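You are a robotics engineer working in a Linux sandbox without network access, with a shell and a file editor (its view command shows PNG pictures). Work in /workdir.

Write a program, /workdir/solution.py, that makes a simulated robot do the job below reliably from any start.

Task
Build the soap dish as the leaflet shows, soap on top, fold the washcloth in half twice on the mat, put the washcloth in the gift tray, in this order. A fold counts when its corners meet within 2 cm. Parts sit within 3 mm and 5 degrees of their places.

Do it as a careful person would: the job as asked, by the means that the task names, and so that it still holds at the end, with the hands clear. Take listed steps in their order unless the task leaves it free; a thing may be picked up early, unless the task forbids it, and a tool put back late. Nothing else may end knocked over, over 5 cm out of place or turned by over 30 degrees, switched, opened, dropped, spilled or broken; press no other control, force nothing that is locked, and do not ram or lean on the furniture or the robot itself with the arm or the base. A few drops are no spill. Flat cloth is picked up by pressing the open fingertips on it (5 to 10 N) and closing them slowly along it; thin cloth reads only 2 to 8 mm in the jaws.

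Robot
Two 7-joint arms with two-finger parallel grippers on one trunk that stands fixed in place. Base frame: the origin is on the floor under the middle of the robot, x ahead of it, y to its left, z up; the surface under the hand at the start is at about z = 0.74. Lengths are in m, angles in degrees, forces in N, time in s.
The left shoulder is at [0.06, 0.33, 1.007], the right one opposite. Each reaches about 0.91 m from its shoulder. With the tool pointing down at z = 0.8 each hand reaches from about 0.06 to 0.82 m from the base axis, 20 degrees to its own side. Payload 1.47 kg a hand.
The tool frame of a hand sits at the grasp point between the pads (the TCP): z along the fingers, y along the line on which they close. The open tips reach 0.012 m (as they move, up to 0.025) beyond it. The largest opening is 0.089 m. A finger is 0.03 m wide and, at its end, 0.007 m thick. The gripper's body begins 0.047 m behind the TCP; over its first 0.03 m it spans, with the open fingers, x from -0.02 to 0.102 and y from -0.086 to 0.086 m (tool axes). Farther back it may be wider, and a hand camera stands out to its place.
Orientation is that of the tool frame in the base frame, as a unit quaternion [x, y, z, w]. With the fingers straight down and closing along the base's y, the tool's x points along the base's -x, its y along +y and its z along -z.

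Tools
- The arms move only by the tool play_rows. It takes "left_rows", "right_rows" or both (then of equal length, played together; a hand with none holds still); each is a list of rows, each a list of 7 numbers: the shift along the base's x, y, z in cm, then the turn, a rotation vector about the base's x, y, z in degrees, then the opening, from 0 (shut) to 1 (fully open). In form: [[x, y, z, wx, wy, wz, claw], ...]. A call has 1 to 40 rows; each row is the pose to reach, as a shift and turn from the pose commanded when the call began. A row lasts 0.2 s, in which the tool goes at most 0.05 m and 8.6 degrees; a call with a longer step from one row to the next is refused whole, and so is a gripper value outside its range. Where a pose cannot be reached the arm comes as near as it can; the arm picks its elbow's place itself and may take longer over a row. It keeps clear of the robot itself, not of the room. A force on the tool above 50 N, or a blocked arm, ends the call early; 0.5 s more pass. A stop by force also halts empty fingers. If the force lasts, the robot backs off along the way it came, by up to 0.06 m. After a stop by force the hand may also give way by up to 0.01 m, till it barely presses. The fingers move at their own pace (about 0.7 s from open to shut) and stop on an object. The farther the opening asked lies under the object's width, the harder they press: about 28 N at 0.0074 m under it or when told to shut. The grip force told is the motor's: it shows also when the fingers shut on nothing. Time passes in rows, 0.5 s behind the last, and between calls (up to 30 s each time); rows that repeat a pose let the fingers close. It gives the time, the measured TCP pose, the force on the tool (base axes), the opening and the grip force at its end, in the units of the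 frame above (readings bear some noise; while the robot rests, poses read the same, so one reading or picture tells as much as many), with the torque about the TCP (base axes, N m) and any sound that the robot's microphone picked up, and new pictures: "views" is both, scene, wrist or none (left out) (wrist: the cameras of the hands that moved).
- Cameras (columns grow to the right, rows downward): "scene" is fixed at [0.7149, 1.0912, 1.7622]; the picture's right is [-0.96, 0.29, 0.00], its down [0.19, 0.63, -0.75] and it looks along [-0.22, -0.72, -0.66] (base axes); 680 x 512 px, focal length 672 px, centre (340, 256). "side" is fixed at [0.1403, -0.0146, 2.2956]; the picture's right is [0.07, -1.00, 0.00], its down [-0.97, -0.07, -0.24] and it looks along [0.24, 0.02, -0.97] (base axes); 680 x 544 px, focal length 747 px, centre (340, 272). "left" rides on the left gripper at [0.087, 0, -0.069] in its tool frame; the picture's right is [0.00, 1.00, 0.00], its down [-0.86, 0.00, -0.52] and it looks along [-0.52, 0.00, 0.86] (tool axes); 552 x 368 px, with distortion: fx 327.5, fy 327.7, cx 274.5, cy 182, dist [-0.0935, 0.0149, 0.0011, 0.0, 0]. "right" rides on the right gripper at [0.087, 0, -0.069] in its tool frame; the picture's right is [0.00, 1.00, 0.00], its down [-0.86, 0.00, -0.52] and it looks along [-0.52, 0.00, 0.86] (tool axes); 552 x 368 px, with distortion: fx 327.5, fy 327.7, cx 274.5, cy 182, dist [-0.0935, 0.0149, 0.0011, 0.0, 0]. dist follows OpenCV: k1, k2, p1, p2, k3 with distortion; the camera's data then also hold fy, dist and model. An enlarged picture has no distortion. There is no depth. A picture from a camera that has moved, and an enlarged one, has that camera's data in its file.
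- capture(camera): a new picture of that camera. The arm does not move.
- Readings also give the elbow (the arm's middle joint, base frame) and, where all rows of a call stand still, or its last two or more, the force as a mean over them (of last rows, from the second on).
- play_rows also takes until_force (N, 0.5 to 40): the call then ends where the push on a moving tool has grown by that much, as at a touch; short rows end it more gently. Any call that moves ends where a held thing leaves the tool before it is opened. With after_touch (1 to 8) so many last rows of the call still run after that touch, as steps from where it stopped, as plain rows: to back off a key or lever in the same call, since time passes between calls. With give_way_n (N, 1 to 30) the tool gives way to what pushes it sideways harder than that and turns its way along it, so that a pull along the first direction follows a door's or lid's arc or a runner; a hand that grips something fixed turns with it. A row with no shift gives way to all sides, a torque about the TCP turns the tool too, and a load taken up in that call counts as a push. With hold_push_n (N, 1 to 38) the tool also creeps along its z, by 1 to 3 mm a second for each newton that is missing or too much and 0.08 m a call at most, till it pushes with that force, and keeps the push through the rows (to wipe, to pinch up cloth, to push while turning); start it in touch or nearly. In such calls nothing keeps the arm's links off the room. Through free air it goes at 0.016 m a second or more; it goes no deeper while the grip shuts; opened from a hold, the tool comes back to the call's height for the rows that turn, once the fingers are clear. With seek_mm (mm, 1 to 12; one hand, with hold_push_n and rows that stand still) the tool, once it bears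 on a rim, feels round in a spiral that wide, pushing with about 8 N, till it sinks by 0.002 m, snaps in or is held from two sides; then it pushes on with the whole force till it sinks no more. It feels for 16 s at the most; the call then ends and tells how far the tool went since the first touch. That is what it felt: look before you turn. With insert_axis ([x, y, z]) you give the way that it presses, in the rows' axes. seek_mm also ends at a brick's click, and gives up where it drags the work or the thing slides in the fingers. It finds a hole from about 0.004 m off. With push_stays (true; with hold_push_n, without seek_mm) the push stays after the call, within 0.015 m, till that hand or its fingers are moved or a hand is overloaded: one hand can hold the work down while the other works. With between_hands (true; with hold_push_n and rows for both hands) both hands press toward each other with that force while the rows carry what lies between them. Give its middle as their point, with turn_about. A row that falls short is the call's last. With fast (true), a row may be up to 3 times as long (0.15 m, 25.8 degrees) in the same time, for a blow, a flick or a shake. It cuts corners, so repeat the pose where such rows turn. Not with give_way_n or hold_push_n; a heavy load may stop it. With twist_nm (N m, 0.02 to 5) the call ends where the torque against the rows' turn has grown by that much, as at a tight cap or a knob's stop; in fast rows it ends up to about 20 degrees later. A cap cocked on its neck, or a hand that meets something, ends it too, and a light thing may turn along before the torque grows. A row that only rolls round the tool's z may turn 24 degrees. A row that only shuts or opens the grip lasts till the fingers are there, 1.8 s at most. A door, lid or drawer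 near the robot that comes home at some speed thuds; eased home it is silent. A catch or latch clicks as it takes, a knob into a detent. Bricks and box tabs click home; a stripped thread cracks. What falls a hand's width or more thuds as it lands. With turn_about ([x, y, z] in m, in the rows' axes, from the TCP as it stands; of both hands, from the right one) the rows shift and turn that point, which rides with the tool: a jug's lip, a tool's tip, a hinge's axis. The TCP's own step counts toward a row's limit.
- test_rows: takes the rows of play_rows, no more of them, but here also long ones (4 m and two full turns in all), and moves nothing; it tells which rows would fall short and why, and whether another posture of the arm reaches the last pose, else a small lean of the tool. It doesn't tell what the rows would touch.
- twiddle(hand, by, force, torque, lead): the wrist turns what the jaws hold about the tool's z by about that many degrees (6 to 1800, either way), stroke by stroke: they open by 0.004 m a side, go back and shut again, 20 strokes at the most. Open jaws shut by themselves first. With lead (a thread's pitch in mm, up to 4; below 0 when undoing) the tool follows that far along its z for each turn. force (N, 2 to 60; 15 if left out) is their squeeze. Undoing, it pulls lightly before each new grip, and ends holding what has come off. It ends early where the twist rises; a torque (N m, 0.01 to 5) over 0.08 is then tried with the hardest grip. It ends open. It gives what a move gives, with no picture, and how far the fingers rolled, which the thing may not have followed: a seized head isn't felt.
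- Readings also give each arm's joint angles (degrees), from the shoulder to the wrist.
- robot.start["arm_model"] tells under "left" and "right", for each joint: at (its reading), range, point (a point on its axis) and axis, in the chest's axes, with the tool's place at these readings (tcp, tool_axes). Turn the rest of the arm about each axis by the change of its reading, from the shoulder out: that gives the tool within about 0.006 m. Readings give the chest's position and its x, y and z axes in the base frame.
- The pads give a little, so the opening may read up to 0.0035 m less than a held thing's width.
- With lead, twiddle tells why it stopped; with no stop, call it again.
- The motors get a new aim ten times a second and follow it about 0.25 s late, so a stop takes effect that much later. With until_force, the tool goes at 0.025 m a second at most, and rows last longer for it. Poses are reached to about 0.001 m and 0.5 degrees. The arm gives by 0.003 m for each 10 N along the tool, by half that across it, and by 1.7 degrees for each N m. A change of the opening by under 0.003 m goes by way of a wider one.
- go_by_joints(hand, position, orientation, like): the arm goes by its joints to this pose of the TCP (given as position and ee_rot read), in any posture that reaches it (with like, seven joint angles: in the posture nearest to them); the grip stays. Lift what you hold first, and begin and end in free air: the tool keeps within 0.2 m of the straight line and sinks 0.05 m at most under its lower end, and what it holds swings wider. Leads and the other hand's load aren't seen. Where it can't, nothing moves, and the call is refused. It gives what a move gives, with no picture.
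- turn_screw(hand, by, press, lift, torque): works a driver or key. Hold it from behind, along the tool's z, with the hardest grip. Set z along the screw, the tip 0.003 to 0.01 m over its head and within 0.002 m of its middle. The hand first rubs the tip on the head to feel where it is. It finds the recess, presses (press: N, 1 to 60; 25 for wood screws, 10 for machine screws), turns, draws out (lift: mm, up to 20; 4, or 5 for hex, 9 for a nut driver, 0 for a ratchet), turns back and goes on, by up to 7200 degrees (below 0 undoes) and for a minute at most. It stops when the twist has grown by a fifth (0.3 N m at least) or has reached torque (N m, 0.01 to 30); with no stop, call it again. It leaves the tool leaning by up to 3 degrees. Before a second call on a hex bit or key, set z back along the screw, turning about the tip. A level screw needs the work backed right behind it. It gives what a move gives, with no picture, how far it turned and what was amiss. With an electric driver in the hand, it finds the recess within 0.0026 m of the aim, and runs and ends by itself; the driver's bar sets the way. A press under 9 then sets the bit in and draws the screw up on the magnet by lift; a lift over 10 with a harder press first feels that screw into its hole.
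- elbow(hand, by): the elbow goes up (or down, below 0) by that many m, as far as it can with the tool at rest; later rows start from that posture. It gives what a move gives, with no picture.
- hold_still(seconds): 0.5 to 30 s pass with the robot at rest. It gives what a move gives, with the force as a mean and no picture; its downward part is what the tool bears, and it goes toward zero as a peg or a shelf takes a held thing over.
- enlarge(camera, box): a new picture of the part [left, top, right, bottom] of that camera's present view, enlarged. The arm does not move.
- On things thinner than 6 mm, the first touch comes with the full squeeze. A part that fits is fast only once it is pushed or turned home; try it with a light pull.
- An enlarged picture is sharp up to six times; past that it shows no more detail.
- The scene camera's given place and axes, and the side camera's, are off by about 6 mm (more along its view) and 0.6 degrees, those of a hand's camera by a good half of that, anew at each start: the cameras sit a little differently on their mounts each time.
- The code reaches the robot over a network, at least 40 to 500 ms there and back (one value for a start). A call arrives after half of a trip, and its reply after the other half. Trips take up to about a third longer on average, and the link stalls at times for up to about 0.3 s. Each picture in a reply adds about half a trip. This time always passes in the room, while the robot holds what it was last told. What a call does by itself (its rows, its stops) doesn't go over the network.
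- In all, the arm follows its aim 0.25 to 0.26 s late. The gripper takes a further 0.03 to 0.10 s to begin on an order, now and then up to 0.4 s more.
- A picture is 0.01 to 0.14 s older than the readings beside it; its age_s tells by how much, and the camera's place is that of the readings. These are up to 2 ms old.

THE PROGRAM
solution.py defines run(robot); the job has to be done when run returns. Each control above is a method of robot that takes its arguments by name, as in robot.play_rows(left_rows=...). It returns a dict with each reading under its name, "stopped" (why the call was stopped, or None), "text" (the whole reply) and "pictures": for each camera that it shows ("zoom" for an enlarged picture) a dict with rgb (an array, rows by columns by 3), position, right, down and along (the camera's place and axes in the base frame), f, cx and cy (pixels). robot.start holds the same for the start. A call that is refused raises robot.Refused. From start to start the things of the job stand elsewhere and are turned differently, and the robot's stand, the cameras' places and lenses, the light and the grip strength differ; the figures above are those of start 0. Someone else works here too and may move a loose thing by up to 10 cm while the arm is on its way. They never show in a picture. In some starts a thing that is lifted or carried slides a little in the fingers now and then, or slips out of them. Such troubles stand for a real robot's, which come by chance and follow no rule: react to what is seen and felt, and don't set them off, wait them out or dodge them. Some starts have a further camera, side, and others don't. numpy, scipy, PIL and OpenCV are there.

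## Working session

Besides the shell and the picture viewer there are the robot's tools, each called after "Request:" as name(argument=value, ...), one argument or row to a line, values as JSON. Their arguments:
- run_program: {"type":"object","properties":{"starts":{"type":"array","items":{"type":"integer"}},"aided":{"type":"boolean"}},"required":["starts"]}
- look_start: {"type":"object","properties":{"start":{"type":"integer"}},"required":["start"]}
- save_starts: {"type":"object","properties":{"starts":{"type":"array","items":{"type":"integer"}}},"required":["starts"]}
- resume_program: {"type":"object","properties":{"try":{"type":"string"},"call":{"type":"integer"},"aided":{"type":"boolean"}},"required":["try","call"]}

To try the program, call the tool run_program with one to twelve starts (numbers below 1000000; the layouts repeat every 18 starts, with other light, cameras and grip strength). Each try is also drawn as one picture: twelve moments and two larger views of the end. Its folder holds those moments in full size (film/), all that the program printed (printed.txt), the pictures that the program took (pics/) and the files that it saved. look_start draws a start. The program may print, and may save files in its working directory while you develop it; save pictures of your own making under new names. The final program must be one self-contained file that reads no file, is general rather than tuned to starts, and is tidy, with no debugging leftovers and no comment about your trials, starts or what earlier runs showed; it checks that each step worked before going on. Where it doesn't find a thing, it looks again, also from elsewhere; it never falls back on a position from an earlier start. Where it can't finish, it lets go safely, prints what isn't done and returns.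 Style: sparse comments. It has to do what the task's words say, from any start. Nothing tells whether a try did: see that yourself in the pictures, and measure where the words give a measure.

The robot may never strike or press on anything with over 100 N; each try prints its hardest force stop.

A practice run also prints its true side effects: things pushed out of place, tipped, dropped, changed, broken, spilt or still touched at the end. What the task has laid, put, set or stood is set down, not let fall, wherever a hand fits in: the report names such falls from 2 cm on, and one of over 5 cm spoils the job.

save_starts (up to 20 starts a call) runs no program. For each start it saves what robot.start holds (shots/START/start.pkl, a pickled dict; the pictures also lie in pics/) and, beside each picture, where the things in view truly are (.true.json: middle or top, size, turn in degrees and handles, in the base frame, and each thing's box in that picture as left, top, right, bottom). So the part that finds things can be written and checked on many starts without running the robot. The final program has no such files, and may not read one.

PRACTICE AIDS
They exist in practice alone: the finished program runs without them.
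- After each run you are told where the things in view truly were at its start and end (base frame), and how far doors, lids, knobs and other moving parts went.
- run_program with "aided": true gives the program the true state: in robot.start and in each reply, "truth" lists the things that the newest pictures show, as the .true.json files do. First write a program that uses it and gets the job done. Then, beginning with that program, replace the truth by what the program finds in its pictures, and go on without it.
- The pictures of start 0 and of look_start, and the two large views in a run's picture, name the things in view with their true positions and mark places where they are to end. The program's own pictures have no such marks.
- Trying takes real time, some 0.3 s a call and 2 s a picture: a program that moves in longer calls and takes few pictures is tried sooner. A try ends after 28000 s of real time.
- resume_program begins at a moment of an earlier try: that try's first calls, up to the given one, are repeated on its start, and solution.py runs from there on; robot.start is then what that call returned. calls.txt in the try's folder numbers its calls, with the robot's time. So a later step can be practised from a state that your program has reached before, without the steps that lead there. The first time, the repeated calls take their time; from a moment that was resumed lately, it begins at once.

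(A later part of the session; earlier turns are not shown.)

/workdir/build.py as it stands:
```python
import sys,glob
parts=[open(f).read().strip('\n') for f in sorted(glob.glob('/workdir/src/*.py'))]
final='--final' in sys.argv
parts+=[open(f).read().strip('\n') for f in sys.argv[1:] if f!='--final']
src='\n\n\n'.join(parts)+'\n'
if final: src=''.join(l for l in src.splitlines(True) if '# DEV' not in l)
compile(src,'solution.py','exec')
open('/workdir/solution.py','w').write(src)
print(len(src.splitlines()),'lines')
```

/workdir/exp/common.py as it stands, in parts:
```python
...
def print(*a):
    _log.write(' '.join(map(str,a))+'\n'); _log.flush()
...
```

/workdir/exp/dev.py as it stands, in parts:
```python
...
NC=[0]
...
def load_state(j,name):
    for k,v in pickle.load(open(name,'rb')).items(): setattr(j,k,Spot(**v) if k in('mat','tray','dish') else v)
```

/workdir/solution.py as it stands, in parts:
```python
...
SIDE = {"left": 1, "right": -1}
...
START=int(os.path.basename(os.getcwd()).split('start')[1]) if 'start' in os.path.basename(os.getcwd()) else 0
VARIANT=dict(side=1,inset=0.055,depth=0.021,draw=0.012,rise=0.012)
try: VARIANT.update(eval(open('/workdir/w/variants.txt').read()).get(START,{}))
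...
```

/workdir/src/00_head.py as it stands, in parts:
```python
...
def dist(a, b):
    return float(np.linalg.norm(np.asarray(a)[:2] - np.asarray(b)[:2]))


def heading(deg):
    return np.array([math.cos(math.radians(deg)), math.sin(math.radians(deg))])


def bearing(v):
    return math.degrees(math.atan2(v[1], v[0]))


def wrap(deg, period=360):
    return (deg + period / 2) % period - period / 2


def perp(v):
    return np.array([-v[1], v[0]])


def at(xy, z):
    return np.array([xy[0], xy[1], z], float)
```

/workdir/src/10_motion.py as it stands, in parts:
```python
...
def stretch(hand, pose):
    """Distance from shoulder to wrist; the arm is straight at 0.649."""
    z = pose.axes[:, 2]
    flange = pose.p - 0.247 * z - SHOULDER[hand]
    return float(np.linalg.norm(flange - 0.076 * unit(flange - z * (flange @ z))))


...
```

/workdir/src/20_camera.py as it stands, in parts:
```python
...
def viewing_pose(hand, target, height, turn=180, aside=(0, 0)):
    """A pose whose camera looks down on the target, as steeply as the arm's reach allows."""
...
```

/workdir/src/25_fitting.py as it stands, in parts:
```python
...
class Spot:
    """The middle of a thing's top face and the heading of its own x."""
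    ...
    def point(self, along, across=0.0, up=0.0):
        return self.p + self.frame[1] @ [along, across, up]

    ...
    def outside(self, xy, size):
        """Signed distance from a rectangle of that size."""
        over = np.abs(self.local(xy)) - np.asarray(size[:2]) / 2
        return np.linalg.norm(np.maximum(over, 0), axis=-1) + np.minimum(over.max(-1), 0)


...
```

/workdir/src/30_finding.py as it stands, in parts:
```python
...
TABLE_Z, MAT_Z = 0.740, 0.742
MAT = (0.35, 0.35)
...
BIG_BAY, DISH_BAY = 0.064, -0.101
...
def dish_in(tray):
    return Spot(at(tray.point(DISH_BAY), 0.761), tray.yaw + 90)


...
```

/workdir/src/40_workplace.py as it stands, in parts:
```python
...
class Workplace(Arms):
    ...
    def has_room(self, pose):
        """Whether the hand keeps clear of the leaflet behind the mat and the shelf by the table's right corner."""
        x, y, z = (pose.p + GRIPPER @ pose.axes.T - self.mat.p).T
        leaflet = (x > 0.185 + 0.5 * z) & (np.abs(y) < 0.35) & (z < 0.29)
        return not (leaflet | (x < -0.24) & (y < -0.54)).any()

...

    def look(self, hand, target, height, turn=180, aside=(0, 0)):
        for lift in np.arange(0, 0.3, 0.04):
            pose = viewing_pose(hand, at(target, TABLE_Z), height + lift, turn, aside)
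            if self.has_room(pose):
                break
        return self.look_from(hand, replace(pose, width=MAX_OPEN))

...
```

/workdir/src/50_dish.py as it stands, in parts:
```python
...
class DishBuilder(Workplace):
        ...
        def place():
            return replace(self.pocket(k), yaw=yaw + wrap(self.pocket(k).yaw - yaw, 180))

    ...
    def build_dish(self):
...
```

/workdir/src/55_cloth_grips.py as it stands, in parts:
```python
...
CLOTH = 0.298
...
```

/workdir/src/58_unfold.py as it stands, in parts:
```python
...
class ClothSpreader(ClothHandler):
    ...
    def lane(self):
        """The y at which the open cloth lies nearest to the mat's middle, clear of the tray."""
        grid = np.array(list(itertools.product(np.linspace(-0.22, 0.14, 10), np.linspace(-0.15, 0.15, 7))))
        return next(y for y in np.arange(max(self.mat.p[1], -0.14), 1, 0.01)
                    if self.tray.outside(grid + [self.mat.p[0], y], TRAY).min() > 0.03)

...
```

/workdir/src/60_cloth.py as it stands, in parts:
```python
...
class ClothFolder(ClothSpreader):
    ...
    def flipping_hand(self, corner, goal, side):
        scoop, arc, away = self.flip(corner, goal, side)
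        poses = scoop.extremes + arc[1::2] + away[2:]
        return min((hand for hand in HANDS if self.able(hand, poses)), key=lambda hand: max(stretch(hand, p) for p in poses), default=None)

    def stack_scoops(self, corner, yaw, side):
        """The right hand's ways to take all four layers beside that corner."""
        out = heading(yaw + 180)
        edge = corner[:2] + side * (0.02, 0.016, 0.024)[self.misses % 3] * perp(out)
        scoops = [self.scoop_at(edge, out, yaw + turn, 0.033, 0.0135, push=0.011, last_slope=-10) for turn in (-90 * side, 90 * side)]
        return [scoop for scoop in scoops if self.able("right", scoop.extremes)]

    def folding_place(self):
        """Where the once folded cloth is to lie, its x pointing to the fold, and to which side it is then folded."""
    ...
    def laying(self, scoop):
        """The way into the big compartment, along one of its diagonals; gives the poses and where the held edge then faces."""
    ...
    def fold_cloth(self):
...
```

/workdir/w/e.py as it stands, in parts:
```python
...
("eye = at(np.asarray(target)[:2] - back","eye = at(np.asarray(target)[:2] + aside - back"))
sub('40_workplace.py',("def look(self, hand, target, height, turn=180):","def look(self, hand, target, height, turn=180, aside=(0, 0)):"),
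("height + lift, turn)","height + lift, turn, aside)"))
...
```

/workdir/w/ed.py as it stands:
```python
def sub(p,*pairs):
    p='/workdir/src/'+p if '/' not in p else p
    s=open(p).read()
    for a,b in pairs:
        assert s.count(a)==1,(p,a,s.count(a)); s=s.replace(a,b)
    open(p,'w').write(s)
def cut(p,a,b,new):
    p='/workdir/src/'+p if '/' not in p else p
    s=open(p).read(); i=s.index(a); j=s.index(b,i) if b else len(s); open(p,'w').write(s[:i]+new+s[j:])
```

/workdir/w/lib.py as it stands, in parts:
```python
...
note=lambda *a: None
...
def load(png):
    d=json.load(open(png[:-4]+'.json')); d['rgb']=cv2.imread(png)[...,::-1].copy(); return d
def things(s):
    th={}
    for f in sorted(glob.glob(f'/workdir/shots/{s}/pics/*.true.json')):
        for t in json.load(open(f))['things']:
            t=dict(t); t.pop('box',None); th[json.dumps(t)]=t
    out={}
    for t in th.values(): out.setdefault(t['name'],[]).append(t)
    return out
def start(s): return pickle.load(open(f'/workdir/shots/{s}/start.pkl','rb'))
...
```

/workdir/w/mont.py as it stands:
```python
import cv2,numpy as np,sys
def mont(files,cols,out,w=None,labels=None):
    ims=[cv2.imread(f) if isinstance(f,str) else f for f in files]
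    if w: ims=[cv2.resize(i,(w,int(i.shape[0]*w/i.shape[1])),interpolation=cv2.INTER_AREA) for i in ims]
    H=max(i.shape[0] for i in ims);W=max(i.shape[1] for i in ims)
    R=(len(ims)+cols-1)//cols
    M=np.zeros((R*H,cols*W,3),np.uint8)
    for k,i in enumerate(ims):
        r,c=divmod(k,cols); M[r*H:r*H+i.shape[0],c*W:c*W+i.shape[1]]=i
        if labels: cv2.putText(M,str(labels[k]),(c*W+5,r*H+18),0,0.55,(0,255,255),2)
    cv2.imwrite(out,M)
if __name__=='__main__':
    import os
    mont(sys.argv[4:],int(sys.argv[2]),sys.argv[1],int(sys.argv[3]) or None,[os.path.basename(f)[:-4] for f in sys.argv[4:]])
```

```bash
cd /workdir && cat > exp/c1.py <<'EOF'
def layers():
    return np.array(TRUTH['washcloth']['own_corners'])
def cloth_truth():
    t=TRUTH.get('washcloth')
    if not t: return ''
    c=np.array(t['own_corners']); d=lambda i,j: int(round(1000*dist(c[i],c[j])))
    return f"\n   TRUE {np.round(c*1000).astype(int).tolist()} open {t['lies_open']} top {t['top_z']} d01 {d(0,1)} d23 {d(2,3)} d02 {d(0,2)} d13 {d(1,3)} d03 {d(0,3)} d12 {d(1,2)}"
KEYS=('mount','cast','mat','tray','dish','folds','fold_yaw','fold_side','cloth_at','filled','covered')
def keep(j,name):
    pickle.dump({k:(vars(v) if isinstance(v,Spot) else v) for k,v in vars(j).items() if k in KEYS},open(name,'wb'))
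def dev_state(j,corners):
    keep(j,f'state{NC[0]}.pkl')
    s=''
    if 'washcloth' in TRUTH:
        c=layers(); o=np.argsort(c[:,2]); e=heading(j.fold_yaw); f=perp(e)*j.fold_side
        if j.folds==1:
            o=np.argsort(c[:,:2]@f); P=[sorted(p,key=lambda i:c[i,2]) for p in (o[:2],o[2:])]
            s='top-bottom '+' '.join(f"({(c[b,:2]-c[a,:2])@e*1000:.0f},{(c[b,:2]-c[a,:2])@f*1000:.0f})" for a,b in P)
        if j.folds==2:
            q=c[o,:2]-c[o[0],:2]
            s=f"order {o.tolist()} along {np.round(q@f*1000).astype(int).tolist()} across {np.round(q@e*1000).astype(int).tolist()} z {np.round(c[o,2]*1000-740).astype(int).tolist()} xy {max(dist(a,b) for a in c for b in c)*1000:.0f} xyz {max(np.linalg.norm(a-b) for a in c for b in c)*1000:.0f}"
    note('STATE',j.folds,bool(corners),s)
def guarded(f):
    try: f()
    except Failed as e: note('FAILED',e)
    except Exception:
        import traceback; note('CRASH',traceback.format_exc())
def run(robot):
    j=ClothFolder(robot)
    def f():
        j.build_dish(); note('DISH DONE'); keep(j,'state.pkl'); j.fold_cloth(); note('ALL DONE')
    guarded(f)
EOF
cat > w/t24.py <<'EOF'
"""offline check of folding_place / laying for all layouts"""
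exec(open('/workdir/w/lib.py').read())
import time
class R: pass
def job(s):
    r=R(); r.start=start(s); j=ClothFolder(r); T=things(s)
    return j,T
if __name__=='__main__':
    j,T=job(0); print({k:v[0] for k,v in T.items()})
EOF
python3 w/t24.py
```

```text
{'slat': {'name': 'slat', 'centre': [0.403, 0.363, 0.748], 'size': [0.012, 0.088, 0.017], 'yaw': 105.0, 'tilt': 0, 'foot_top_z': [0.74, 0.757]}, 'orange soap': {'name': 'orange soap', 'centre': [0.611, -0.426, 0.757], 'size': [0.08, 0.052, 0.026], 'yaw': 67.0, 'tilt': 0, 'foot_top_z': [0.744, 0.77]}, 'washcloth': {'name': 'washcloth', 'centre': [0.668, 0.293, 0.759], 'corners': [[0.609, 0.21, 0.746], [0.7, 0.17, 0.743], [0.737, 0.418, 0.744], [0.603, 0.388, 0.743]], 'top_z': 0.791, 'own_corners': [[0.671, 0.287, 0.743], [0.7, 0.17, 0.743], [0.569, 0.339, 0.743], [0.737, 0.418, 0.744]], 'lies_open': 0.34}, 'mat': {'name': 'mat', 'top': [0.562, -0.04, 0.742], 'size': [0.35, 0.35], 'yaw': 90.0}, 'gift tray inside': {'name': 'gift tray inside', 'top': [0.611, -0.426, 0.744], 'size': [0.2, 0.196], 'yaw': -105.0}, 'soap dish': {'name': 'soap dish', 'centre': [0.452, -0.382, 0.752], 'size': [0.16, 0.1, 0.016], 'yaw': 75.0, 'tilt': 0, 'foot_top_z': [0.744, 0.76]}, 'gift tray': {'name': 'gift tray', 'centre': [0.549, -0.409, 0.752], 'size': [0.21, 0.334, 0.024], 'yaw': 75.0, 'tilt': 0, 'foot_top_z': [0.74, 0.764]}}
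```

```bash
cd /workdir && cat > w/t24.py <<'EOF'
"""offline check of folding_place / laying for all layouts"""
exec(open('/workdir/w/lib.py').read())
import time
class R: pass
def job(s):
    r=R(); r.start=start(s); j=ClothFolder(r); T=things(s)
    m=T['mat'][0]; j.mat=Spot(np.array(m['top']),wrap(m['yaw'],90))
    t=T['gift tray'][0]; d=T['soap dish'][0]; i=T['gift tray inside'][0]
    y=t['yaw']+90; y+=180*(heading(y)@(np.array(i['top'])-t['centre'])[:2]<0)
    j.tray=Spot(at(t['centre'],.764),y); j.dish=Spot(at(d['centre'],.76),d['yaw'])
    return j,T
if __name__=='__main__':
  for s in range(18):
    j,T=job(s); t0=time.time()
    print(s,'mat',np.round(j.mat.p[:2],2),round(j.mat.yaw),'tray',np.round(j.tray.p[:2]-j.mat.p[:2],2),round(j.tray.yaw),'lane',round(j.lane()-j.mat.p[1],2),end=' ')
    try: place,side=j.folding_place()
    except Failed as e: print(e); continue
    j.fold_side=side
    st,goal=(place.point(0.006 - CLOTH / 4, end * (CLOTH / 2 + 0.004)) for end in (-side, side))
    q=np.array([place.point(a*CLOTH/4,b*CLOTH/2*side) for a in (-1,1) for b in (0,1)]); q2=np.array([place.point(a*CLOTH/4,-CLOTH/2*side) for a in (-1,1)])
    L=[(sc.yaw,j.laying(sc)) for sc in j.stack_scoops(goal,place.yaw,side)]
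    print('place',np.round(place.p[:2]-j.mat.p[:2],2),place.yaw,side,'off',np.round(j.mat.outside(np.r_[q,q2],MAT)*1000).astype(int),j.flipping_hand(st,goal,side),[(y,l and (round(l[0],1),round(wrap(bearing(l[2]))))) for y,l in L],round(time.time()-t0,1))
EOF
python3 w/t24.py
```

```text
0 mat [ 0.56 -0.04] 0 tray [-0.01 -0.37] 345 lane 0.0 place [-0.07  0.  ] 0 1 off [ -30  -26 -171  -26  -26  -26] left [(-90, (np.float64(7.2), 75)), (90, (np.float64(7.7), 165))] 0.6Traceback (most recent call last):
  File "/workdir/w/t24.py", line 14, in <module>
    j,T=job(s); t0=time.time()
        ~~~^^^
  File "/workdir/w/t24.py", line 8, in job
    t=T['gift tray'][0]; d=T['soap dish'][0]; i=T['gift tray inside'][0]
      ~^^^^^^^^^^^^^
KeyError: 'gift tray'
```

```bash
cd /workdir && python3 - <<'EOF'
exec(open('/workdir/w/lib.py').read())
for s in range(18): print(s, list(things(s).keys()))
EOF
```

```text
0 ['slat', 'orange soap', 'washcloth', 'mat', 'gift tray inside', 'soap dish', 'gift tray']
1 ['slat', 'orange soap', 'washcloth', 'mat', 'gift tray inside']
2 ['slat', 'orange soap', 'washcloth', 'mat', 'gift tray inside', 'gift tray', 'soap dish']
3 ['slat', 'orange soap', 'washcloth', 'mat', 'gift tray inside', 'soap dish']
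4 ['slat', 'orange soap', 'washcloth', 'mat', 'gift tray inside', 'gift tray']
5 ['slat', 'orange soap', 'washcloth', 'mat', 'gift tray inside']
6 ['slat', 'orange soap', 'washcloth', 'mat', 'gift tray inside', 'soap dish', 'gift tray']
7 ['slat', 'orange soap', 'washcloth', 'mat', 'gift tray inside', 'gift tray', 'soap dish']
8 ['slat', 'orange soap', 'washcloth', 'mat', 'gift tray inside', 'soap dish', 'gift tray']
9 ['slat', 'orange soap', 'washcloth', 'mat', 'gift tray inside', 'soap dish', 'gift tray']
10 ['slat', 'orange soap', 'washcloth', 'mat', 'gift tray inside', 'soap dish', 'gift tray']
11 ['slat', 'orange soap', 'washcloth', 'mat', 'gift tray inside']
12 ['slat', 'orange soap', 'washcloth', 'mat', 'gift tray inside', 'soap dish', 'gift tray']
13 ['slat', 'orange soap', 'washcloth', 'mat', 'gift tray inside', 'gift tray']
14 ['slat', 'orange soap', 'washcloth', 'mat', 'gift tray inside', 'soap dish', 'gift tray']
15 ['slat', 'orange soap', 'washcloth', 'mat', 'gift tray inside', 'soap dish', 'gift tray']
16 ['slat', 'orange soap', 'washcloth', 'mat', 'gift tray inside', 'soap dish', 'gift tray']
17 ['slat', 'orange soap', 'washcloth', 'mat', 'gift tray inside', 'soap dish', 'gift tray']
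```

```bash
cd /workdir && python3 - <<'EOF'
exec(open('/workdir/w/ed.py').read())
sub('/workdir/w/t24.py',("""    t=T['gift tray'][0]; d=T['soap dish'][0]; i=T['gift tray inside'][0]
    y=t['yaw']+90; y+=180*(heading(y)@(np.array(i['top'])-t['centre'])[:2]<0)
    j.tray=Spot(at(t['centre'],.764),y); j.dish=Spot(at(d['centre'],.76),d['yaw'])
""","""    i=T['gift tray inside'][0]; y=wrap(i['yaw']+90)
    j.tray=Spot(at(np.array(i['top'][:2])-BIG_BAY*heading(y),.764),y); j.dish=dish_in(j.tray)
    if 'soap dish' in T: assert dist(j.dish.p,T['soap dish'][0]['centre'])<.02
"""))
EOF
python3 w/t24.py
```

```text
0 mat [ 0.56 -0.04] 0 tray [-0.01 -0.37] -15 lane 0.0 place [-0.07  0.  ] 0 1 off [ -30  -26 -171  -26  -26  -26] left [(-90, (np.float64(7.2), 75)), (90, (np.float64(7.7), 165))] 0.6
1 mat [ 0.61 -0.04] 0 tray [ 0.01 -0.27] 42 lane 0.11 place [-0.07  0.04] 0 -1 off [ -30  -30 -135  -66   14   14] right [(90, (np.float64(7.7), -138)), (-90, (np.float64(7.7), -138))] 0.5
2 mat [ 0.56 -0.04] 0 tray [-0.03 -0.34] -176 lane 0.0 place [-0.07  0.  ] 0 1 off [ -30  -26 -171  -26  -26  -26] left [(-90, (np.float64(6.4), 94)), (90, (np.float64(8.2), -176))] 0.7
3 mat [ 0.66 -0.09] 0 tray [-0.04 -0.38] -107 lane 0.0 place [-0.06  0.01] 0 -1 off [ -40  -36 -161  -36  -16  -16] right [(90, (np.float64(6.4), 163)), (-90, (np.float64(6.4), 163))] 0.7
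4 mat [0.56 0.01] 0 tray [ 0.   -0.36] 136 lane 0.01 place [-0.06  0.  ] 0 1 off [ -40  -26 -161  -26  -26  -26] left [(-90, (np.float64(6.6), 136)), (90, (np.float64(6.6), 136))] 0.7
5 mat [ 0.71 -0.04] 0 tray [-0.02 -0.35] 117 lane 0.02 place [-0.12  0.01] 0 -1 off [  20   20 -130  -36   20  -16] right [(90, (np.float64(7.3), -153)), (-90, (np.float64(7.3), -153))] 3.7
6 mat [ 0.61 -0.09] 0 tray [-0.   -0.24] -18 lane 0.09 place [-0.03  0.08] -30 -1 off [ -58   -6 -132  -89   71   -3] left [(60, (np.float64(8.1), 162)), (-120, (np.float64(7.2), 72))] 1.1
7 mat [ 0.56 -0.14] 0 tray [-0.02 -0.24] 176 lane 0.07 place [0.04 0.07] 0 -1 off [-105  -96  -61  -61   44   44] right [(90, (np.float64(6.3), 176)), (-90, (np.float64(6.3), 176))] 1.7
8 mat [ 0.51 -0.04] 0 tray [-0.   -0.37] -57 lane 0.01 place [-0.06  0.  ] 0 1 off [ -40  -26 -161  -26  -26  -26] left [(-90, (np.float64(6.8), 123)), (90, (np.float64(6.8), 123))] 0.7
9 mat [0.56 0.06] 0 tray [ 0.   -0.34] -58 lane 0.03 place [-0.04  0.03] -15 -1 off [ -63  -24 -143  -42   18  -20] left [(75, (np.float64(6.1), 122)), (-105, (np.float64(6.1), 122))] 1.1
10 mat [0.51 0.01] 0 tray [-0.01 -0.36] 8 lane 0.0 place [-0.06  0.  ] 0 1 off [ -40  -26 -161  -26  -26  -26] left [(-90, (np.float64(6.4), 98)), (90, (np.float64(8.3), -172))] 0.7
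11 mat [ 0.66 -0.14] 0 tray [-0.05 -0.39] 93 lane 0.0 place [-0.06  0.  ] 0 -1 off [ -40  -26 -161  -26  -26  -26] right [(90, (np.float64(6.5), -177)), (-90, (np.float64(6.5), -177))] 0.6
12 mat [ 0.61 -0.19] 0 tray [-0.02 -0.1 ] -122 lane 0.28 place [-0.06  0.21] -30 -1 off [  72   24   -2 -105  201  127] left [(60, (np.float64(7.2), 148)), (-120, (np.float64(7.2), 148))] 0.4
13 mat [ 0.51 -0.09] 0 tray [-0.01 -0.39] 74 lane 0.0 place [-0.06  0.  ] 0 1 off [ -40  -26 -161  -26  -26  -26] right [(-90, (np.float64(7.1), 74)), (90, (np.float64(7.7), 164))] 0.6
14 mat [ 0.51 -0.29] 0 tray [-0.09 -0.36] -87 lane 0.15 place [0.02 0.01] 15 -1 off [-123  -22  -83  -44  -40   -2] right [(105, (np.float64(6.3), -177)), (-75, (np.float64(6.3), -177))] 1.1
15 mat [0.61 0.01] 0 tray [-0.01 -0.35] 14 lane 0.0 place [-0.06  0.  ] 0 1 off [ -40  -26 -161  -26  -26  -26] left [(-90, (np.float64(6.6), 104)), (90, (np.float64(8.5), -166))] 0.7
16 mat [ 0.51 -0.09] 0 tray [-0.   -0.24] -82 lane 0.12 place [-0.03  0.11] -15 -1 off [ -46  -34  -84 -122   98   60] left [(75, (np.float64(7.9), -172)), (-105, (np.float64(6.5), 98))] 1.1
17 mat [0.56 0.01] 0 tray [ 0.03 -0.28] -13 lane 0.04 place [-0.01  0.02] -30 -1 off [-100  -26 -120  -29   11  -46] left [(60, (np.float64(7.9), 167)), (-120, (np.float64(7.0), 77))] 1.3
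```

```bash
cd /workdir && grep -n "STOP\|short\|TROUBLE\|FAILED\|elbow" runs/031_start8/log.txt | cut -c1-330 | head -20; cat > w/t25.py <<'EOF'
exec(open('/workdir/w/t24.py').read().split("if __name__")[0])
for s in range(18):
    j,T=job(s); o=[]
    for tg,h,aside in ((j.dish.p,.27,.08*heading(j.dish.yaw)),(j.dish.p,.27,-.08*heading(j.dish.yaw)),(j.dish.p,.24,0),(j.tray.point(BIG_BAY),.25,0),(j.tray.p,.42,0)):
        o.append([int(100*stretch('right',viewing_pose('right',at(tg,TABLE_Z),h,t,aside))) for t in (180,120,240,90,270)])
    print(s,np.round(j.dish.p[:2],2),min(o))
EOF
python3 w/t25.py
```

```text
1:#1 t2 elbow right 31.12 [42.1 -22.8 -19.1 120.2 -7.4 81.4 -154.6]
21:#35 t78 elbow right 23.23 [13.7 45.9 23.5 86.5 -21 52.1 38.3]
41:#65 t134 elbow right 18.67 [36.9 36.2 19.8 102.3 -16.2 44.3 76.6]
51:#80 t162 elbow right 16.38 [51.3 51.5 7 73.2 -6.9 56 109.5]
84:#118 t234 elbow right 67.69 [22.2 -91.6 -69 181 -77.2 54.1 29.3]
85:#119 t236 STOP stopped in row 4 (right hand): the arm was blocked (forearm on something outside); the commanded pose is now the measured one
86:#119 t236 short [right] stopped in row 4 (right hand): the arm was blocked (forearm on something outside); the commanded pose is now the measured one [[P<395.1,-385.8,896.1 y172.1 l31.2,3.9> P<496.3,-449.5,892.3 y164.7 l22.4,-6.1> [41.5 -77.5 -69.3 167.6 -81.7 53.5 43.3]]]
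87:#120 t237 TROUBLE the right arm does not get to [ 0.5  -0.45  0.89]
88:#125 t242 elbow right 67.84 [21.2 -88.3 -67.7 180.8 -75.7 50.8 28.3]
90:#127 t245 elbow right 46.1 [4.6 -35.1 -7.8 171.9 -10.6 20 6.9]
105:#130 t252 elbow right 63.14 [21.1 -87.2 -66.7 180.7 -74.3 49.9 28.1]
106:#131 t254 STOP stopped in row 4 (right hand): the arm was blocked (forearm on something outside); the commanded pose is now the measured one
107:#131 t254 short [right] stopped in row 4 (right hand): the arm was blocked (forearm on something outside); the commanded pose is now the measured one [[P<405.8,-392.6,893.4 y171.0 l30.0,3.1> P<496.3,-449.5,892.3 y164.7 l22.4,-6.1> [42.3 -68.6 -68.9 165 -79 47.2 44.2]]]
108:#132 t255 TROUBLE the right arm does not get to [ 0.5  -0.45  0.89]
109:#137 t260 elbow right 68.58 [21.9 -91.9 -69.2 181 -77.3 54.4 28.6]
110:#138 t262 STOP stopped in row 4 (right hand): the arm was blocked; the commanded pose is now the measured one
111:#138 t262 short [right] stopped in row 4 (right hand): the arm was blocked; the commanded pose is now the measured one [[P<386.2,-341.9,881.8 y177.8 l24.6,1.7> P<393.2,-332.7,882.3 y179.5 l23.2,-0.2> [47.7 -64 -61.8 167.6 -74 50.3 46.8]]]
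112:#139 t263 TROUBLE the right arm does not get to [ 0.39 -0.33  0.88]
113:#144 t268 elbow right 63.33 [21 -87.7 -67.4 181 -75.3 50.2 28.3]
115:#146 t272 elbow right 45.84 [19.9 -36.6 -28.5 170 -37.5 23.6 25.3]
0 [ 0.45 -0.38] [18, 28, 28, 36, 36]
1 [ 0.55 -0.38] [21, 32, 28, 40, 35]
2 [ 0.63 -0.37] [20, 30, 30, 38, 38]
3 [ 0.66 -0.37] [28, 37, 36, 45, 43]
4 [ 0.64 -0.42] [25, 34, 34, 42, 42]
5 [ 0.74 -0.48] [39, 48, 48, 56, 56]
6 [ 0.51 -0.3 ] [22, 29, 34, 36, 42]
7 [ 0.64 -0.38] [21, 30, 30, 38, 38]
8 [ 0.45 -0.33] [10, 18, 23, 26, 31]
9 [ 0.51 -0.2 ] [16, 24, 27, 32, 34]
10 [ 0.4  -0.36] [14, 24, 24, 32, 32]
11 [ 0.62 -0.63] [33, 40, 43, 48, 51]
12 [ 0.65 -0.21] [29, 38, 38, 46, 46]
13 [ 0.47 -0.57] [16, 25, 27, 33, 35]
14 [ 0.42 -0.55] [13, 21, 26, 29, 33]
15 [ 0.5  -0.36] [22, 34, 28, 42, 36]
16 [ 0.5  -0.23] [13, 23, 23, 31, 30]
17 [ 0.49 -0.25] [20, 27, 32, 35, 40]
```

```bash
cd /workdir && grep -n "self.look(" src/*.py | cut -c1-170; python3 - <<'EOF'
exec(open('/workdir/w/ed.py').read())
sub('40_workplace.py',("""    def look(self, hand, target, height, turn=180, aside=(0, 0)):
        for lift in np.arange(0, 0.3, 0.04):
            pose = viewing_pose(hand, at(target, TABLE_Z), height + lift, turn, aside)
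            if self.has_room(pose):
                break
""","""    def look(self, hand, target, height, aside=(0, 0)):
        \"\"\"Near the shoulder the hand is turned so that the arm need not fold up, which swings the elbow out.\"\"\"
        for lift, turn in itertools.product(np.arange(0, 0.3, 0.04), range(0, 121, 30)):
            pose = viewing_pose(hand, at(target, TABLE_Z), height + lift, 180 + SIDE[hand] * turn, aside)
            if self.has_room(pose) and stretch(hand, pose) > 0.27:
                break
"""))
EOF
python3 - <<'EOF'
import re
s=open('/workdir/exp/dev.py').read()
s=s.replace("""    for k,v in pickle.load(open(name,'rb')).items(): setattr(j,k,Spot(**v) if k in('mat','tray','dish') else v)""","""    for k,v in pickle.load(open(name,'rb')).items(): setattr(j,k,Spot(**v) if k in('mat','tray','dish') else v)""")
s=s[:s.index("VARIANT=")]
open('/workdir/exp/dev.py','w').write(s)
EOF
python3 build.py exp/dev.py exp/c1.py; python3 -m pyflakes solution.py 2>/dev/null | head
```

```text
src/40_workplace.py:104:                guess = find_tray([self.look("right", target, 0.42)], self.mat)
src/50_dish.py:118:            view = self.look("right", self.dish.p, 0.27, aside=end * heading(self.dish.yaw))
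src/50_dish.py:152:            self.note_slats(self.look(hand, self.mat.point(*offset), 0.48))
src/50_dish.py:382:        stray = max((find_stray(self.look(hand, self.tray.point(x), 0.3), self.tray, seated) for x in (DISH_BAY, BIG_BAY)), key=lambda s: s.score)
src/50_dish.py:386:        views = [self.look(hand, stray.p, 0.22, aside=aside * perp(heading(stray.yaw))) for aside in (0.04, -0.04)]
src/50_dish.py:416:        view = self.look("right", self.dish.p, 0.24)
src/50_dish.py:427:                soap = find_soap(self.look("right", target, 0.25), target, 0.15, self.floor_under(target) + SOAP[2])
src/55_cloth_grips.py:78:            outline = Outline.find(self.look(hand, target, height), target, 0.4, z, self.mat)
2041 linesTraceback (most recent call last):
  File "<stdin>", line 4, in <module>
ValueError: substring not found
```

Request:
run_program(
  starts=[0,1,5,8,11,12,14,16],
  aided=true,
)

```text
start 0: the program ran to its end; ended at 1029 s after 546 calls; force stops 0; side effects: none; picture: runs/051_start0/film.png
truly, at the start (base frame, m): slat middle [0.403, 0.363, 0.748], turned 105.0 degrees; slat middle [0.499, 0.493, 0.748], turned -110.0 degrees; slat middle [0.47, 0.079, 0.75], turned -99.0 degrees; slat middle [0.611, -0.007, 0.75], turned 156.0 degrees; slat middle [0.536, -0.074, 0.75], turned 140.0 degrees; slat middle [0.431, 0.251, 0.748], turned -61.0 degrees; orange soap middle [0.611, -0.426, 0.757], turned 67.0 degrees; washcloth middle [0.668, 0.293, 0.759], its own corners [[0.671, 0.287, 0.743], [0.7, 0.17, 0.743], [0.569, 0.339, 0.743], [0.737, 0.418, 0.744]], 34% lying open; mat top [0.562, -0.04, 0.742], turned 90.0 degrees; gift tray inside top [0.611, -0.426, 0.744], turned -105.0 degrees; soap dish middle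 [0.452, -0.382, 0.752], turned 75.0 degrees; gift tray middle [0.549, -0.409, 0.752], turned 75.0 degrees
truly, at the end (base frame, m): slat middle [0.463, -0.36, 0.761], turned -105.0 degrees; slat middle [0.468, -0.335, 0.761], turned 75.0 degrees; slat middle [0.449, -0.409, 0.761], turned -105.0 degrees; slat middle [0.442, -0.435, 0.761], turned 75.0 degrees; slat middle [0.435, -0.46, 0.761], turned 75.0 degrees; slat middle [0.455, -0.385, 0.761], turned -105.0 degrees; orange soap middle [0.452, -0.396, 0.783], turned 75.0 degrees; washcloth middle [0.496, 0.046, 0.754], its own corners [[0.438, 0.131, 0.754], [0.433, 0.115, 0.745], [0.444, 0.122, 0.771], [0.441, 0.132, 0.761]], 26% lying open; mat top [0.562, -0.04, 0.742], turned 90.0 degrees; gift tray inside top [0.611, -0.426, 0.744], turned -105.0 degrees; leaflet middle [0.878, 0.007, 0.873], turned -92.0 degrees

start 1: the program ran to its end; ended at 753 s after 380 calls; force stops 0; side effects: none; picture: runs/051_start1/film.png
truly, at the start (base frame, m): slat middle [0.539, 0.262, 0.748], turned 18.0 degrees; slat middle [0.441, 0.154, 0.75], turned 7.0 degrees; slat middle [0.478, 0.267, 0.748], turned 157.0 degrees; slat middle [0.709, 0.022, 0.75], turned 77.0 degrees; slat middle [0.565, -0.041, 0.75], turned -79.0 degrees; slat middle [0.555, 0.137, 0.75], turned 116.0 degrees; orange soap middle [0.67, -0.265, 0.759], turned 124.0 degrees; washcloth middle [0.705, 0.302, 0.761], its own corners [[0.713, 0.301, 0.743], [0.746, 0.19, 0.745], [0.62, 0.371, 0.743], [0.782, 0.431, 0.744]], 35% lying open; mat top [0.612, -0.04, 0.742], turned 90.0 degrees; gift tray inside top [0.67, -0.265, 0.746], turned -48.0 degrees
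truly, at the end (base frame, m): slat middle [0.529, -0.352, 0.762], turned -48.0 degrees; slat middle [0.546, -0.372, 0.762], turned -48.0 degrees; slat middle [0.511, -0.333, 0.763], turned -48.0 degrees; slat middle [0.581, -0.41, 0.762], turned -48.0 degrees; slat middle [0.598, -0.429, 0.762], turned -48.0 degrees; slat middle [0.564, -0.391, 0.762], turned 132.0 degrees; orange soap middle [0.555, -0.381, 0.784], turned 133.0 degrees; washcloth middle [0.664, -0.267, 0.761], its own corners [[0.685, -0.17, 0.755], [0.683, -0.171, 0.749], [0.664, -0.17, 0.77], [0.675, -0.162, 0.76]], 25% lying open; mat top [0.612, -0.04, 0.742], turned 90.0 degrees; gift tray inside top [0.67, -0.266, 0.746], turned -48.0 degrees; gift tray middle [0.623, -0.308, 0.753], turned 132.0 degrees; soap dish middle [0.555, -0.381, 0.753], turned 132.0 degrees; leaflet middle [0.954, -0.118, 0.873], turned -93.0 degrees

start 5: the program ran to its end; ended at 575 s after 257 calls; force stops 0; side effects: none; picture: runs/051_start5/film.png
truly, at the start (base frame, m): slat middle [0.549, 0.333, 0.748], turned -30.0 degrees; slat middle [0.603, 0.409, 0.748], turned 98.0 degrees; slat middle [0.59, 0.093, 0.75], turned 67.0 degrees; slat middle [0.697, 0.184, 0.748], turned -82.0 degrees; slat middle [0.7, 0.006, 0.75], turned -164.0 degrees; slat middle [0.589, -0.109, 0.75], turned 158.0 degrees; orange soap middle [0.666, -0.334, 0.758], turned -161.0 degrees; washcloth middle [0.805, 0.324, 0.757], its own corners [[0.824, 0.32, 0.743], [0.865, 0.211, 0.743], [0.677, 0.343, 0.743], [0.857, 0.486, 0.744]], 42% lying open; mat top [0.712, -0.04, 0.742], turned 90.0 degrees; gift tray inside top [0.666, -0.334, 0.745], turned 27.0 degrees
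truly, at the end (base frame, m): slat middle [0.71, -0.499, 0.762], turned -152.0 degrees; slat middle [0.686, -0.511, 0.762], turned 28.0 degrees; slat middle [0.755, -0.475, 0.762], turned 28.0 degrees; slat middle [0.732, -0.487, 0.762], turned -152.0 degrees; slat middle [0.802, -0.45, 0.762], turned -152.0 degrees; slat middle [0.778, -0.462, 0.762], turned 28.0 degrees; orange soap middle [0.744, -0.481, 0.783], turned -152.0 degrees; washcloth middle [0.66, -0.342, 0.758], its own corners [[0.638, -0.444, 0.766], [0.638, -0.443, 0.756], [0.647, -0.437, 0.748], [0.629, -0.43, 0.774]], 26% lying open; mat top [0.712, -0.04, 0.742], turned 90.0 degrees; gift tray inside top [0.667, -0.334, 0.745], turned 28.0 degrees; gift tray middle [0.697, -0.391, 0.753], turned -152.0 degrees; soap dish middle [0.744, -0.481, 0.752], turned -152.0 degrees

start 8: the program ran to its end; ended at 555 s after 271 calls; force stops 1, the hardest at 50 N; side effects: none; picture: runs/051_start8/film.png
truly, at the start (base frame, m): slat middle [0.38, 0.064, 0.75], turned 48.0 degrees; slat middle [0.432, 0.218, 0.748], turned -141.0 degrees; slat middle [0.419, -0.098, 0.75], turned 96.0 degrees; slat middle [0.402, 0.439, 0.748], turned 94.0 degrees; slat middle [0.592, 0.0, 0.75], turned -85.0 degrees; slat middle [0.395, 0.137, 0.75], turned 78.0 degrees; orange soap middle [0.542, -0.467, 0.757], turned 25.0 degrees; washcloth middle [0.58, 0.342, 0.76], its own corners [[0.583, 0.341, 0.743], [0.632, 0.234, 0.743], [0.465, 0.377, 0.743], [0.625, 0.48, 0.744]], 34% lying open; mat top [0.512, -0.04, 0.742], turned 90.0 degrees; gift tray inside top [0.542, -0.467, 0.744], turned -147.0 degrees; soap dish middle [0.452, -0.328, 0.752], turned 33.0 degrees; gift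 tray middle [0.507, -0.413, 0.752], turned 33.0 degrees
truly, at the end (base frame, m): slat middle [0.437, -0.338, 0.761], turned 34.0 degrees; slat middle [0.481, -0.309, 0.761], turned -146.0 degrees; slat middle [0.394, -0.367, 0.761], turned 34.0 degrees; slat middle [0.502, -0.295, 0.761], turned 34.0 degrees; slat middle [0.416, -0.352, 0.761], turned -146.0 degrees; slat middle [0.459, -0.323, 0.761], turned 34.0 degrees; orange soap middle [0.449, -0.33, 0.783], turned 34.0 degrees; washcloth middle [0.535, -0.461, 0.759], its own corners [[0.562, -0.361, 0.767], [0.561, -0.365, 0.777], [0.554, -0.375, 0.787], [0.563, -0.377, 0.747]], 25% lying open; mat top [0.512, -0.04, 0.742], turned 90.0 degrees; gift tray inside top [0.542, -0.467, 0.744], turned -147.0 degrees; gift tray middle [0.507, -0.413, 0.752], turned 33.0 degrees; soap dish middle [0.448, -0.331, 0.752], turned 34.0 degrees

start 11: the program ran to its end; ended at 590 s after 245 calls; force stops 0; side effects: none; picture: runs/051_start11/film.png
truly, at the start (base frame, m): slat middle [0.558, -0.026, 0.75], turned 67.0 degrees; slat middle [0.646, 0.043, 0.748], turned -90.0 degrees; slat middle [0.657, -0.236, 0.75], turned 24.0 degrees; slat middle [0.564, 0.11, 0.748], turned -124.0 degrees; slat middle [0.568, -0.233, 0.75], turned -88.0 degrees; slat middle [0.779, -0.146, 0.75], turned 150.0 degrees; orange soap middle [0.61, -0.465, 0.757], turned 175.0 degrees; washcloth middle [0.68, 0.247, 0.761], its own corners [[0.685, 0.243, 0.742], [0.744, 0.148, 0.744], [0.57, 0.264, 0.743], [0.711, 0.385, 0.744]], 32% lying open; mat top [0.662, -0.14, 0.742], turned 90.0 degrees; gift tray inside top [0.61, -0.465, 0.744], turned 3.0 degrees
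truly, at the end (base frame, m): slat middle [0.618, -0.631, 0.761], turned 3.0 degrees; slat middle [0.592, -0.631, 0.761], turned -177.0 degrees; slat middle [0.696, -0.627, 0.761], turned 3.0 degrees; slat middle [0.566, -0.633, 0.761], turned -177.0 degrees; slat middle [0.67, -0.628, 0.761], turned -177.0 degrees; slat middle [0.644, -0.629, 0.761], turned -177.0 degrees; orange soap middle [0.632, -0.63, 0.783], turned -177.0 degrees; washcloth middle [0.603, -0.462, 0.756], its own corners [[0.542, -0.557, 0.748], [0.539, -0.556, 0.753], [0.538, -0.539, 0.759], [0.582, -0.518, 0.747]], 27% lying open; mat top [0.662, -0.14, 0.742], turned 90.0 degrees; gift tray inside top [0.612, -0.465, 0.744], turned 4.0 degrees; gift tray middle [0.616, -0.529, 0.752], turned -176.0 degrees; soap dish middle [0.631, -0.63, 0.752], turned -177.0 degrees

start 12: the program ran to its end; ended at 593 s after 288 calls; force stops 0; side effects: none; picture: runs/051_start12/film.png
truly, at the start (base frame, m): slat middle [0.458, 0.237, 0.748], turned -93.0 degrees; slat middle [0.447, 0.186, 0.748], turned 74.0 degrees; slat middle [0.556, 0.331, 0.748], turned -92.0 degrees; slat middle [0.524, 0.069, 0.748], turned 115.0 degrees; slat middle [0.573, -0.027, 0.75], turned 102.0 degrees; slat middle [0.431, -0.011, 0.748], turned 139.0 degrees; orange soap middle [0.56, -0.347, 0.759], turned -40.0 degrees; washcloth middle [0.68, 0.16, 0.759], its own corners [[0.695, 0.162, 0.743], [0.751, 0.06, 0.743], [0.546, 0.182, 0.743], [0.703, 0.31, 0.744]], 39% lying open; mat top [0.612, -0.19, 0.742], turned 90.0 degrees; gift tray inside top [0.56, -0.347, 0.746], turned 148.0 degrees; soap dish middle [0.648, -0.208, 0.754], turned -32.0 degrees; gift tray middle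 [0.594, -0.293, 0.754], turned -32.0 degrees
truly, at the end (base frame, m): slat middle [0.617, -0.191, 0.763], turned 148.0 degrees; slat middle [0.639, -0.204, 0.763], turned -32.0 degrees; slat middle [0.595, -0.177, 0.763], turned 148.0 degrees; slat middle [0.661, -0.218, 0.763], turned 148.0 degrees; slat middle [0.705, -0.245, 0.763], turned 148.0 degrees; slat middle [0.683, -0.232, 0.763], turned 148.0 degrees; orange soap middle [0.651, -0.211, 0.785], turned -33.0 degrees; washcloth middle [0.554, -0.353, 0.76], its own corners [[0.452, -0.368, 0.762], [0.495, -0.378, 0.749], [0.452, -0.374, 0.749], [0.45, -0.374, 0.754]], 26% lying open; mat top [0.612, -0.19, 0.742], turned 90.0 degrees; gift tray inside top [0.56, -0.347, 0.746], turned 148.0 degrees; gift tray middle [0.594, -0.293, 0.754], turned -32.0 degrees; soap dish middle [0.65, -0.211, 0.754], turned -32.0 degrees

start 14: the program ran to its end; ended at 453 s after 213 calls; force stops 0; side effects: none; picture: runs/051_start14/film.png
truly, at the start (base frame, m): slat middle [0.428, 0.034, 0.748], turned 19.0 degrees; slat middle [0.404, 0.186, 0.748], turned 148.0 degrees; slat middle [0.597, -0.317, 0.75], turned 1.0 degrees; slat middle [0.324, -0.222, 0.75], turned -11.0 degrees; slat middle [0.46, -0.049, 0.748], turned 99.0 degrees; slat middle [0.354, -0.309, 0.75], turned -107.0 degrees; orange soap middle [0.428, -0.718, 0.757], turned -5.0 degrees; washcloth middle [0.601, 0.023, 0.759], its own corners [[0.616, 0.023, 0.743], [0.67, -0.079, 0.743], [0.486, 0.044, 0.743], [0.611, 0.181, 0.744]], 37% lying open; mat top [0.512, -0.29, 0.742], turned 90.0 degrees; gift tray inside top [0.428, -0.718, 0.744], turned -177.0 degrees; soap dish middle [0.418, -0.553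, 0.752], turned 3.0 degrees; gift tray middle [0.424, -0.654, 0.752], turned 3.0 degrees
truly, at the end (base frame, m): slat middle [0.379, -0.556, 0.761], turned 3.0 degrees; slat middle [0.353, -0.558, 0.761], turned 3.0 degrees; slat middle [0.457, -0.552, 0.761], turned 3.0 degrees; slat middle [0.431, -0.554, 0.761], turned 3.0 degrees; slat middle [0.405, -0.554, 0.761], turned 3.0 degrees; slat middle [0.483, -0.55, 0.761], turned -177.0 degrees; orange soap middle [0.419, -0.553, 0.783], turned 4.0 degrees; washcloth middle [0.422, -0.719, 0.759], its own corners [[0.354, -0.801, 0.757], [0.369, -0.802, 0.752], [0.378, -0.799, 0.747], [0.352, -0.784, 0.766]], 25% lying open; mat top [0.512, -0.29, 0.742], turned 90.0 degrees; gift tray inside top [0.429, -0.718, 0.744], turned -177.0 degrees; gift tray middle [0.425, -0.654, 0.752], turned 3.0 degrees; soap dish middle [0.418, -0.554, 0.752], turned 3.0 degrees

start 16: the program ran to its end; ended at 525 s after 271 calls; force stops 2, the hardest at 50 N; side effects: none; picture: runs/051_start16/film.png
truly, at the start (base frame, m): slat middle [0.397, 0.236, 0.748], turned -103.0 degrees; slat middle [0.436, 0.374, 0.748], turned -56.0 degrees; slat middle [0.628, -0.056, 0.75], turned 140.0 degrees; slat middle [0.522, 0.101, 0.748], turned 100.0 degrees; slat middle [0.361, 0.116, 0.748], turned 124.0 degrees; slat middle [0.464, 0.013, 0.75], turned -34.0 degrees; orange soap middle [0.52, -0.397, 0.758], turned 0.0 degrees; washcloth middle [0.556, 0.247, 0.76], its own corners [[0.563, 0.243, 0.743], [0.61, 0.142, 0.743], [0.457, 0.269, 0.743], [0.599, 0.388, 0.744]], 32% lying open; mat top [0.512, -0.09, 0.742], turned 90.0 degrees; gift tray inside top [0.52, -0.397, 0.745],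 turned -172.0 degrees; soap dish middle [0.497, -0.234, 0.754], turned 8.0 degrees; gift tray middle [0.511, -0.334, 0.753], turned 8.0 degrees
truly, at the end (base frame, m): slat middle [0.464, -0.236, 0.764], turned -172.0 degrees; slat middle [0.438, -0.24, 0.764], turned -172.0 degrees; slat middle [0.541, -0.225, 0.764], turned -172.0 degrees; slat middle [0.515, -0.229, 0.764], turned 8.0 degrees; slat middle [0.489, -0.232, 0.764], turned 8.0 degrees; slat middle [0.567, -0.222, 0.764], turned 9.0 degrees; orange soap middle [0.504, -0.232, 0.785], turned 8.0 degrees; washcloth middle [0.517, -0.397, 0.759], its own corners [[0.457, -0.488, 0.753], [0.463, -0.489, 0.747], [0.474, -0.463, 0.747], [0.454, -0.479, 0.764]], 26% lying open; mat top [0.512, -0.09, 0.742], turned 90.0 degrees; gift tray inside top [0.52, -0.397, 0.745], turned -172.0 degrees; gift tray middle [0.512, -0.334, 0.753], turned 8.0 degrees; soap dish middle [0.502, -0.23, 0.754], turned 8.0 degrees
```

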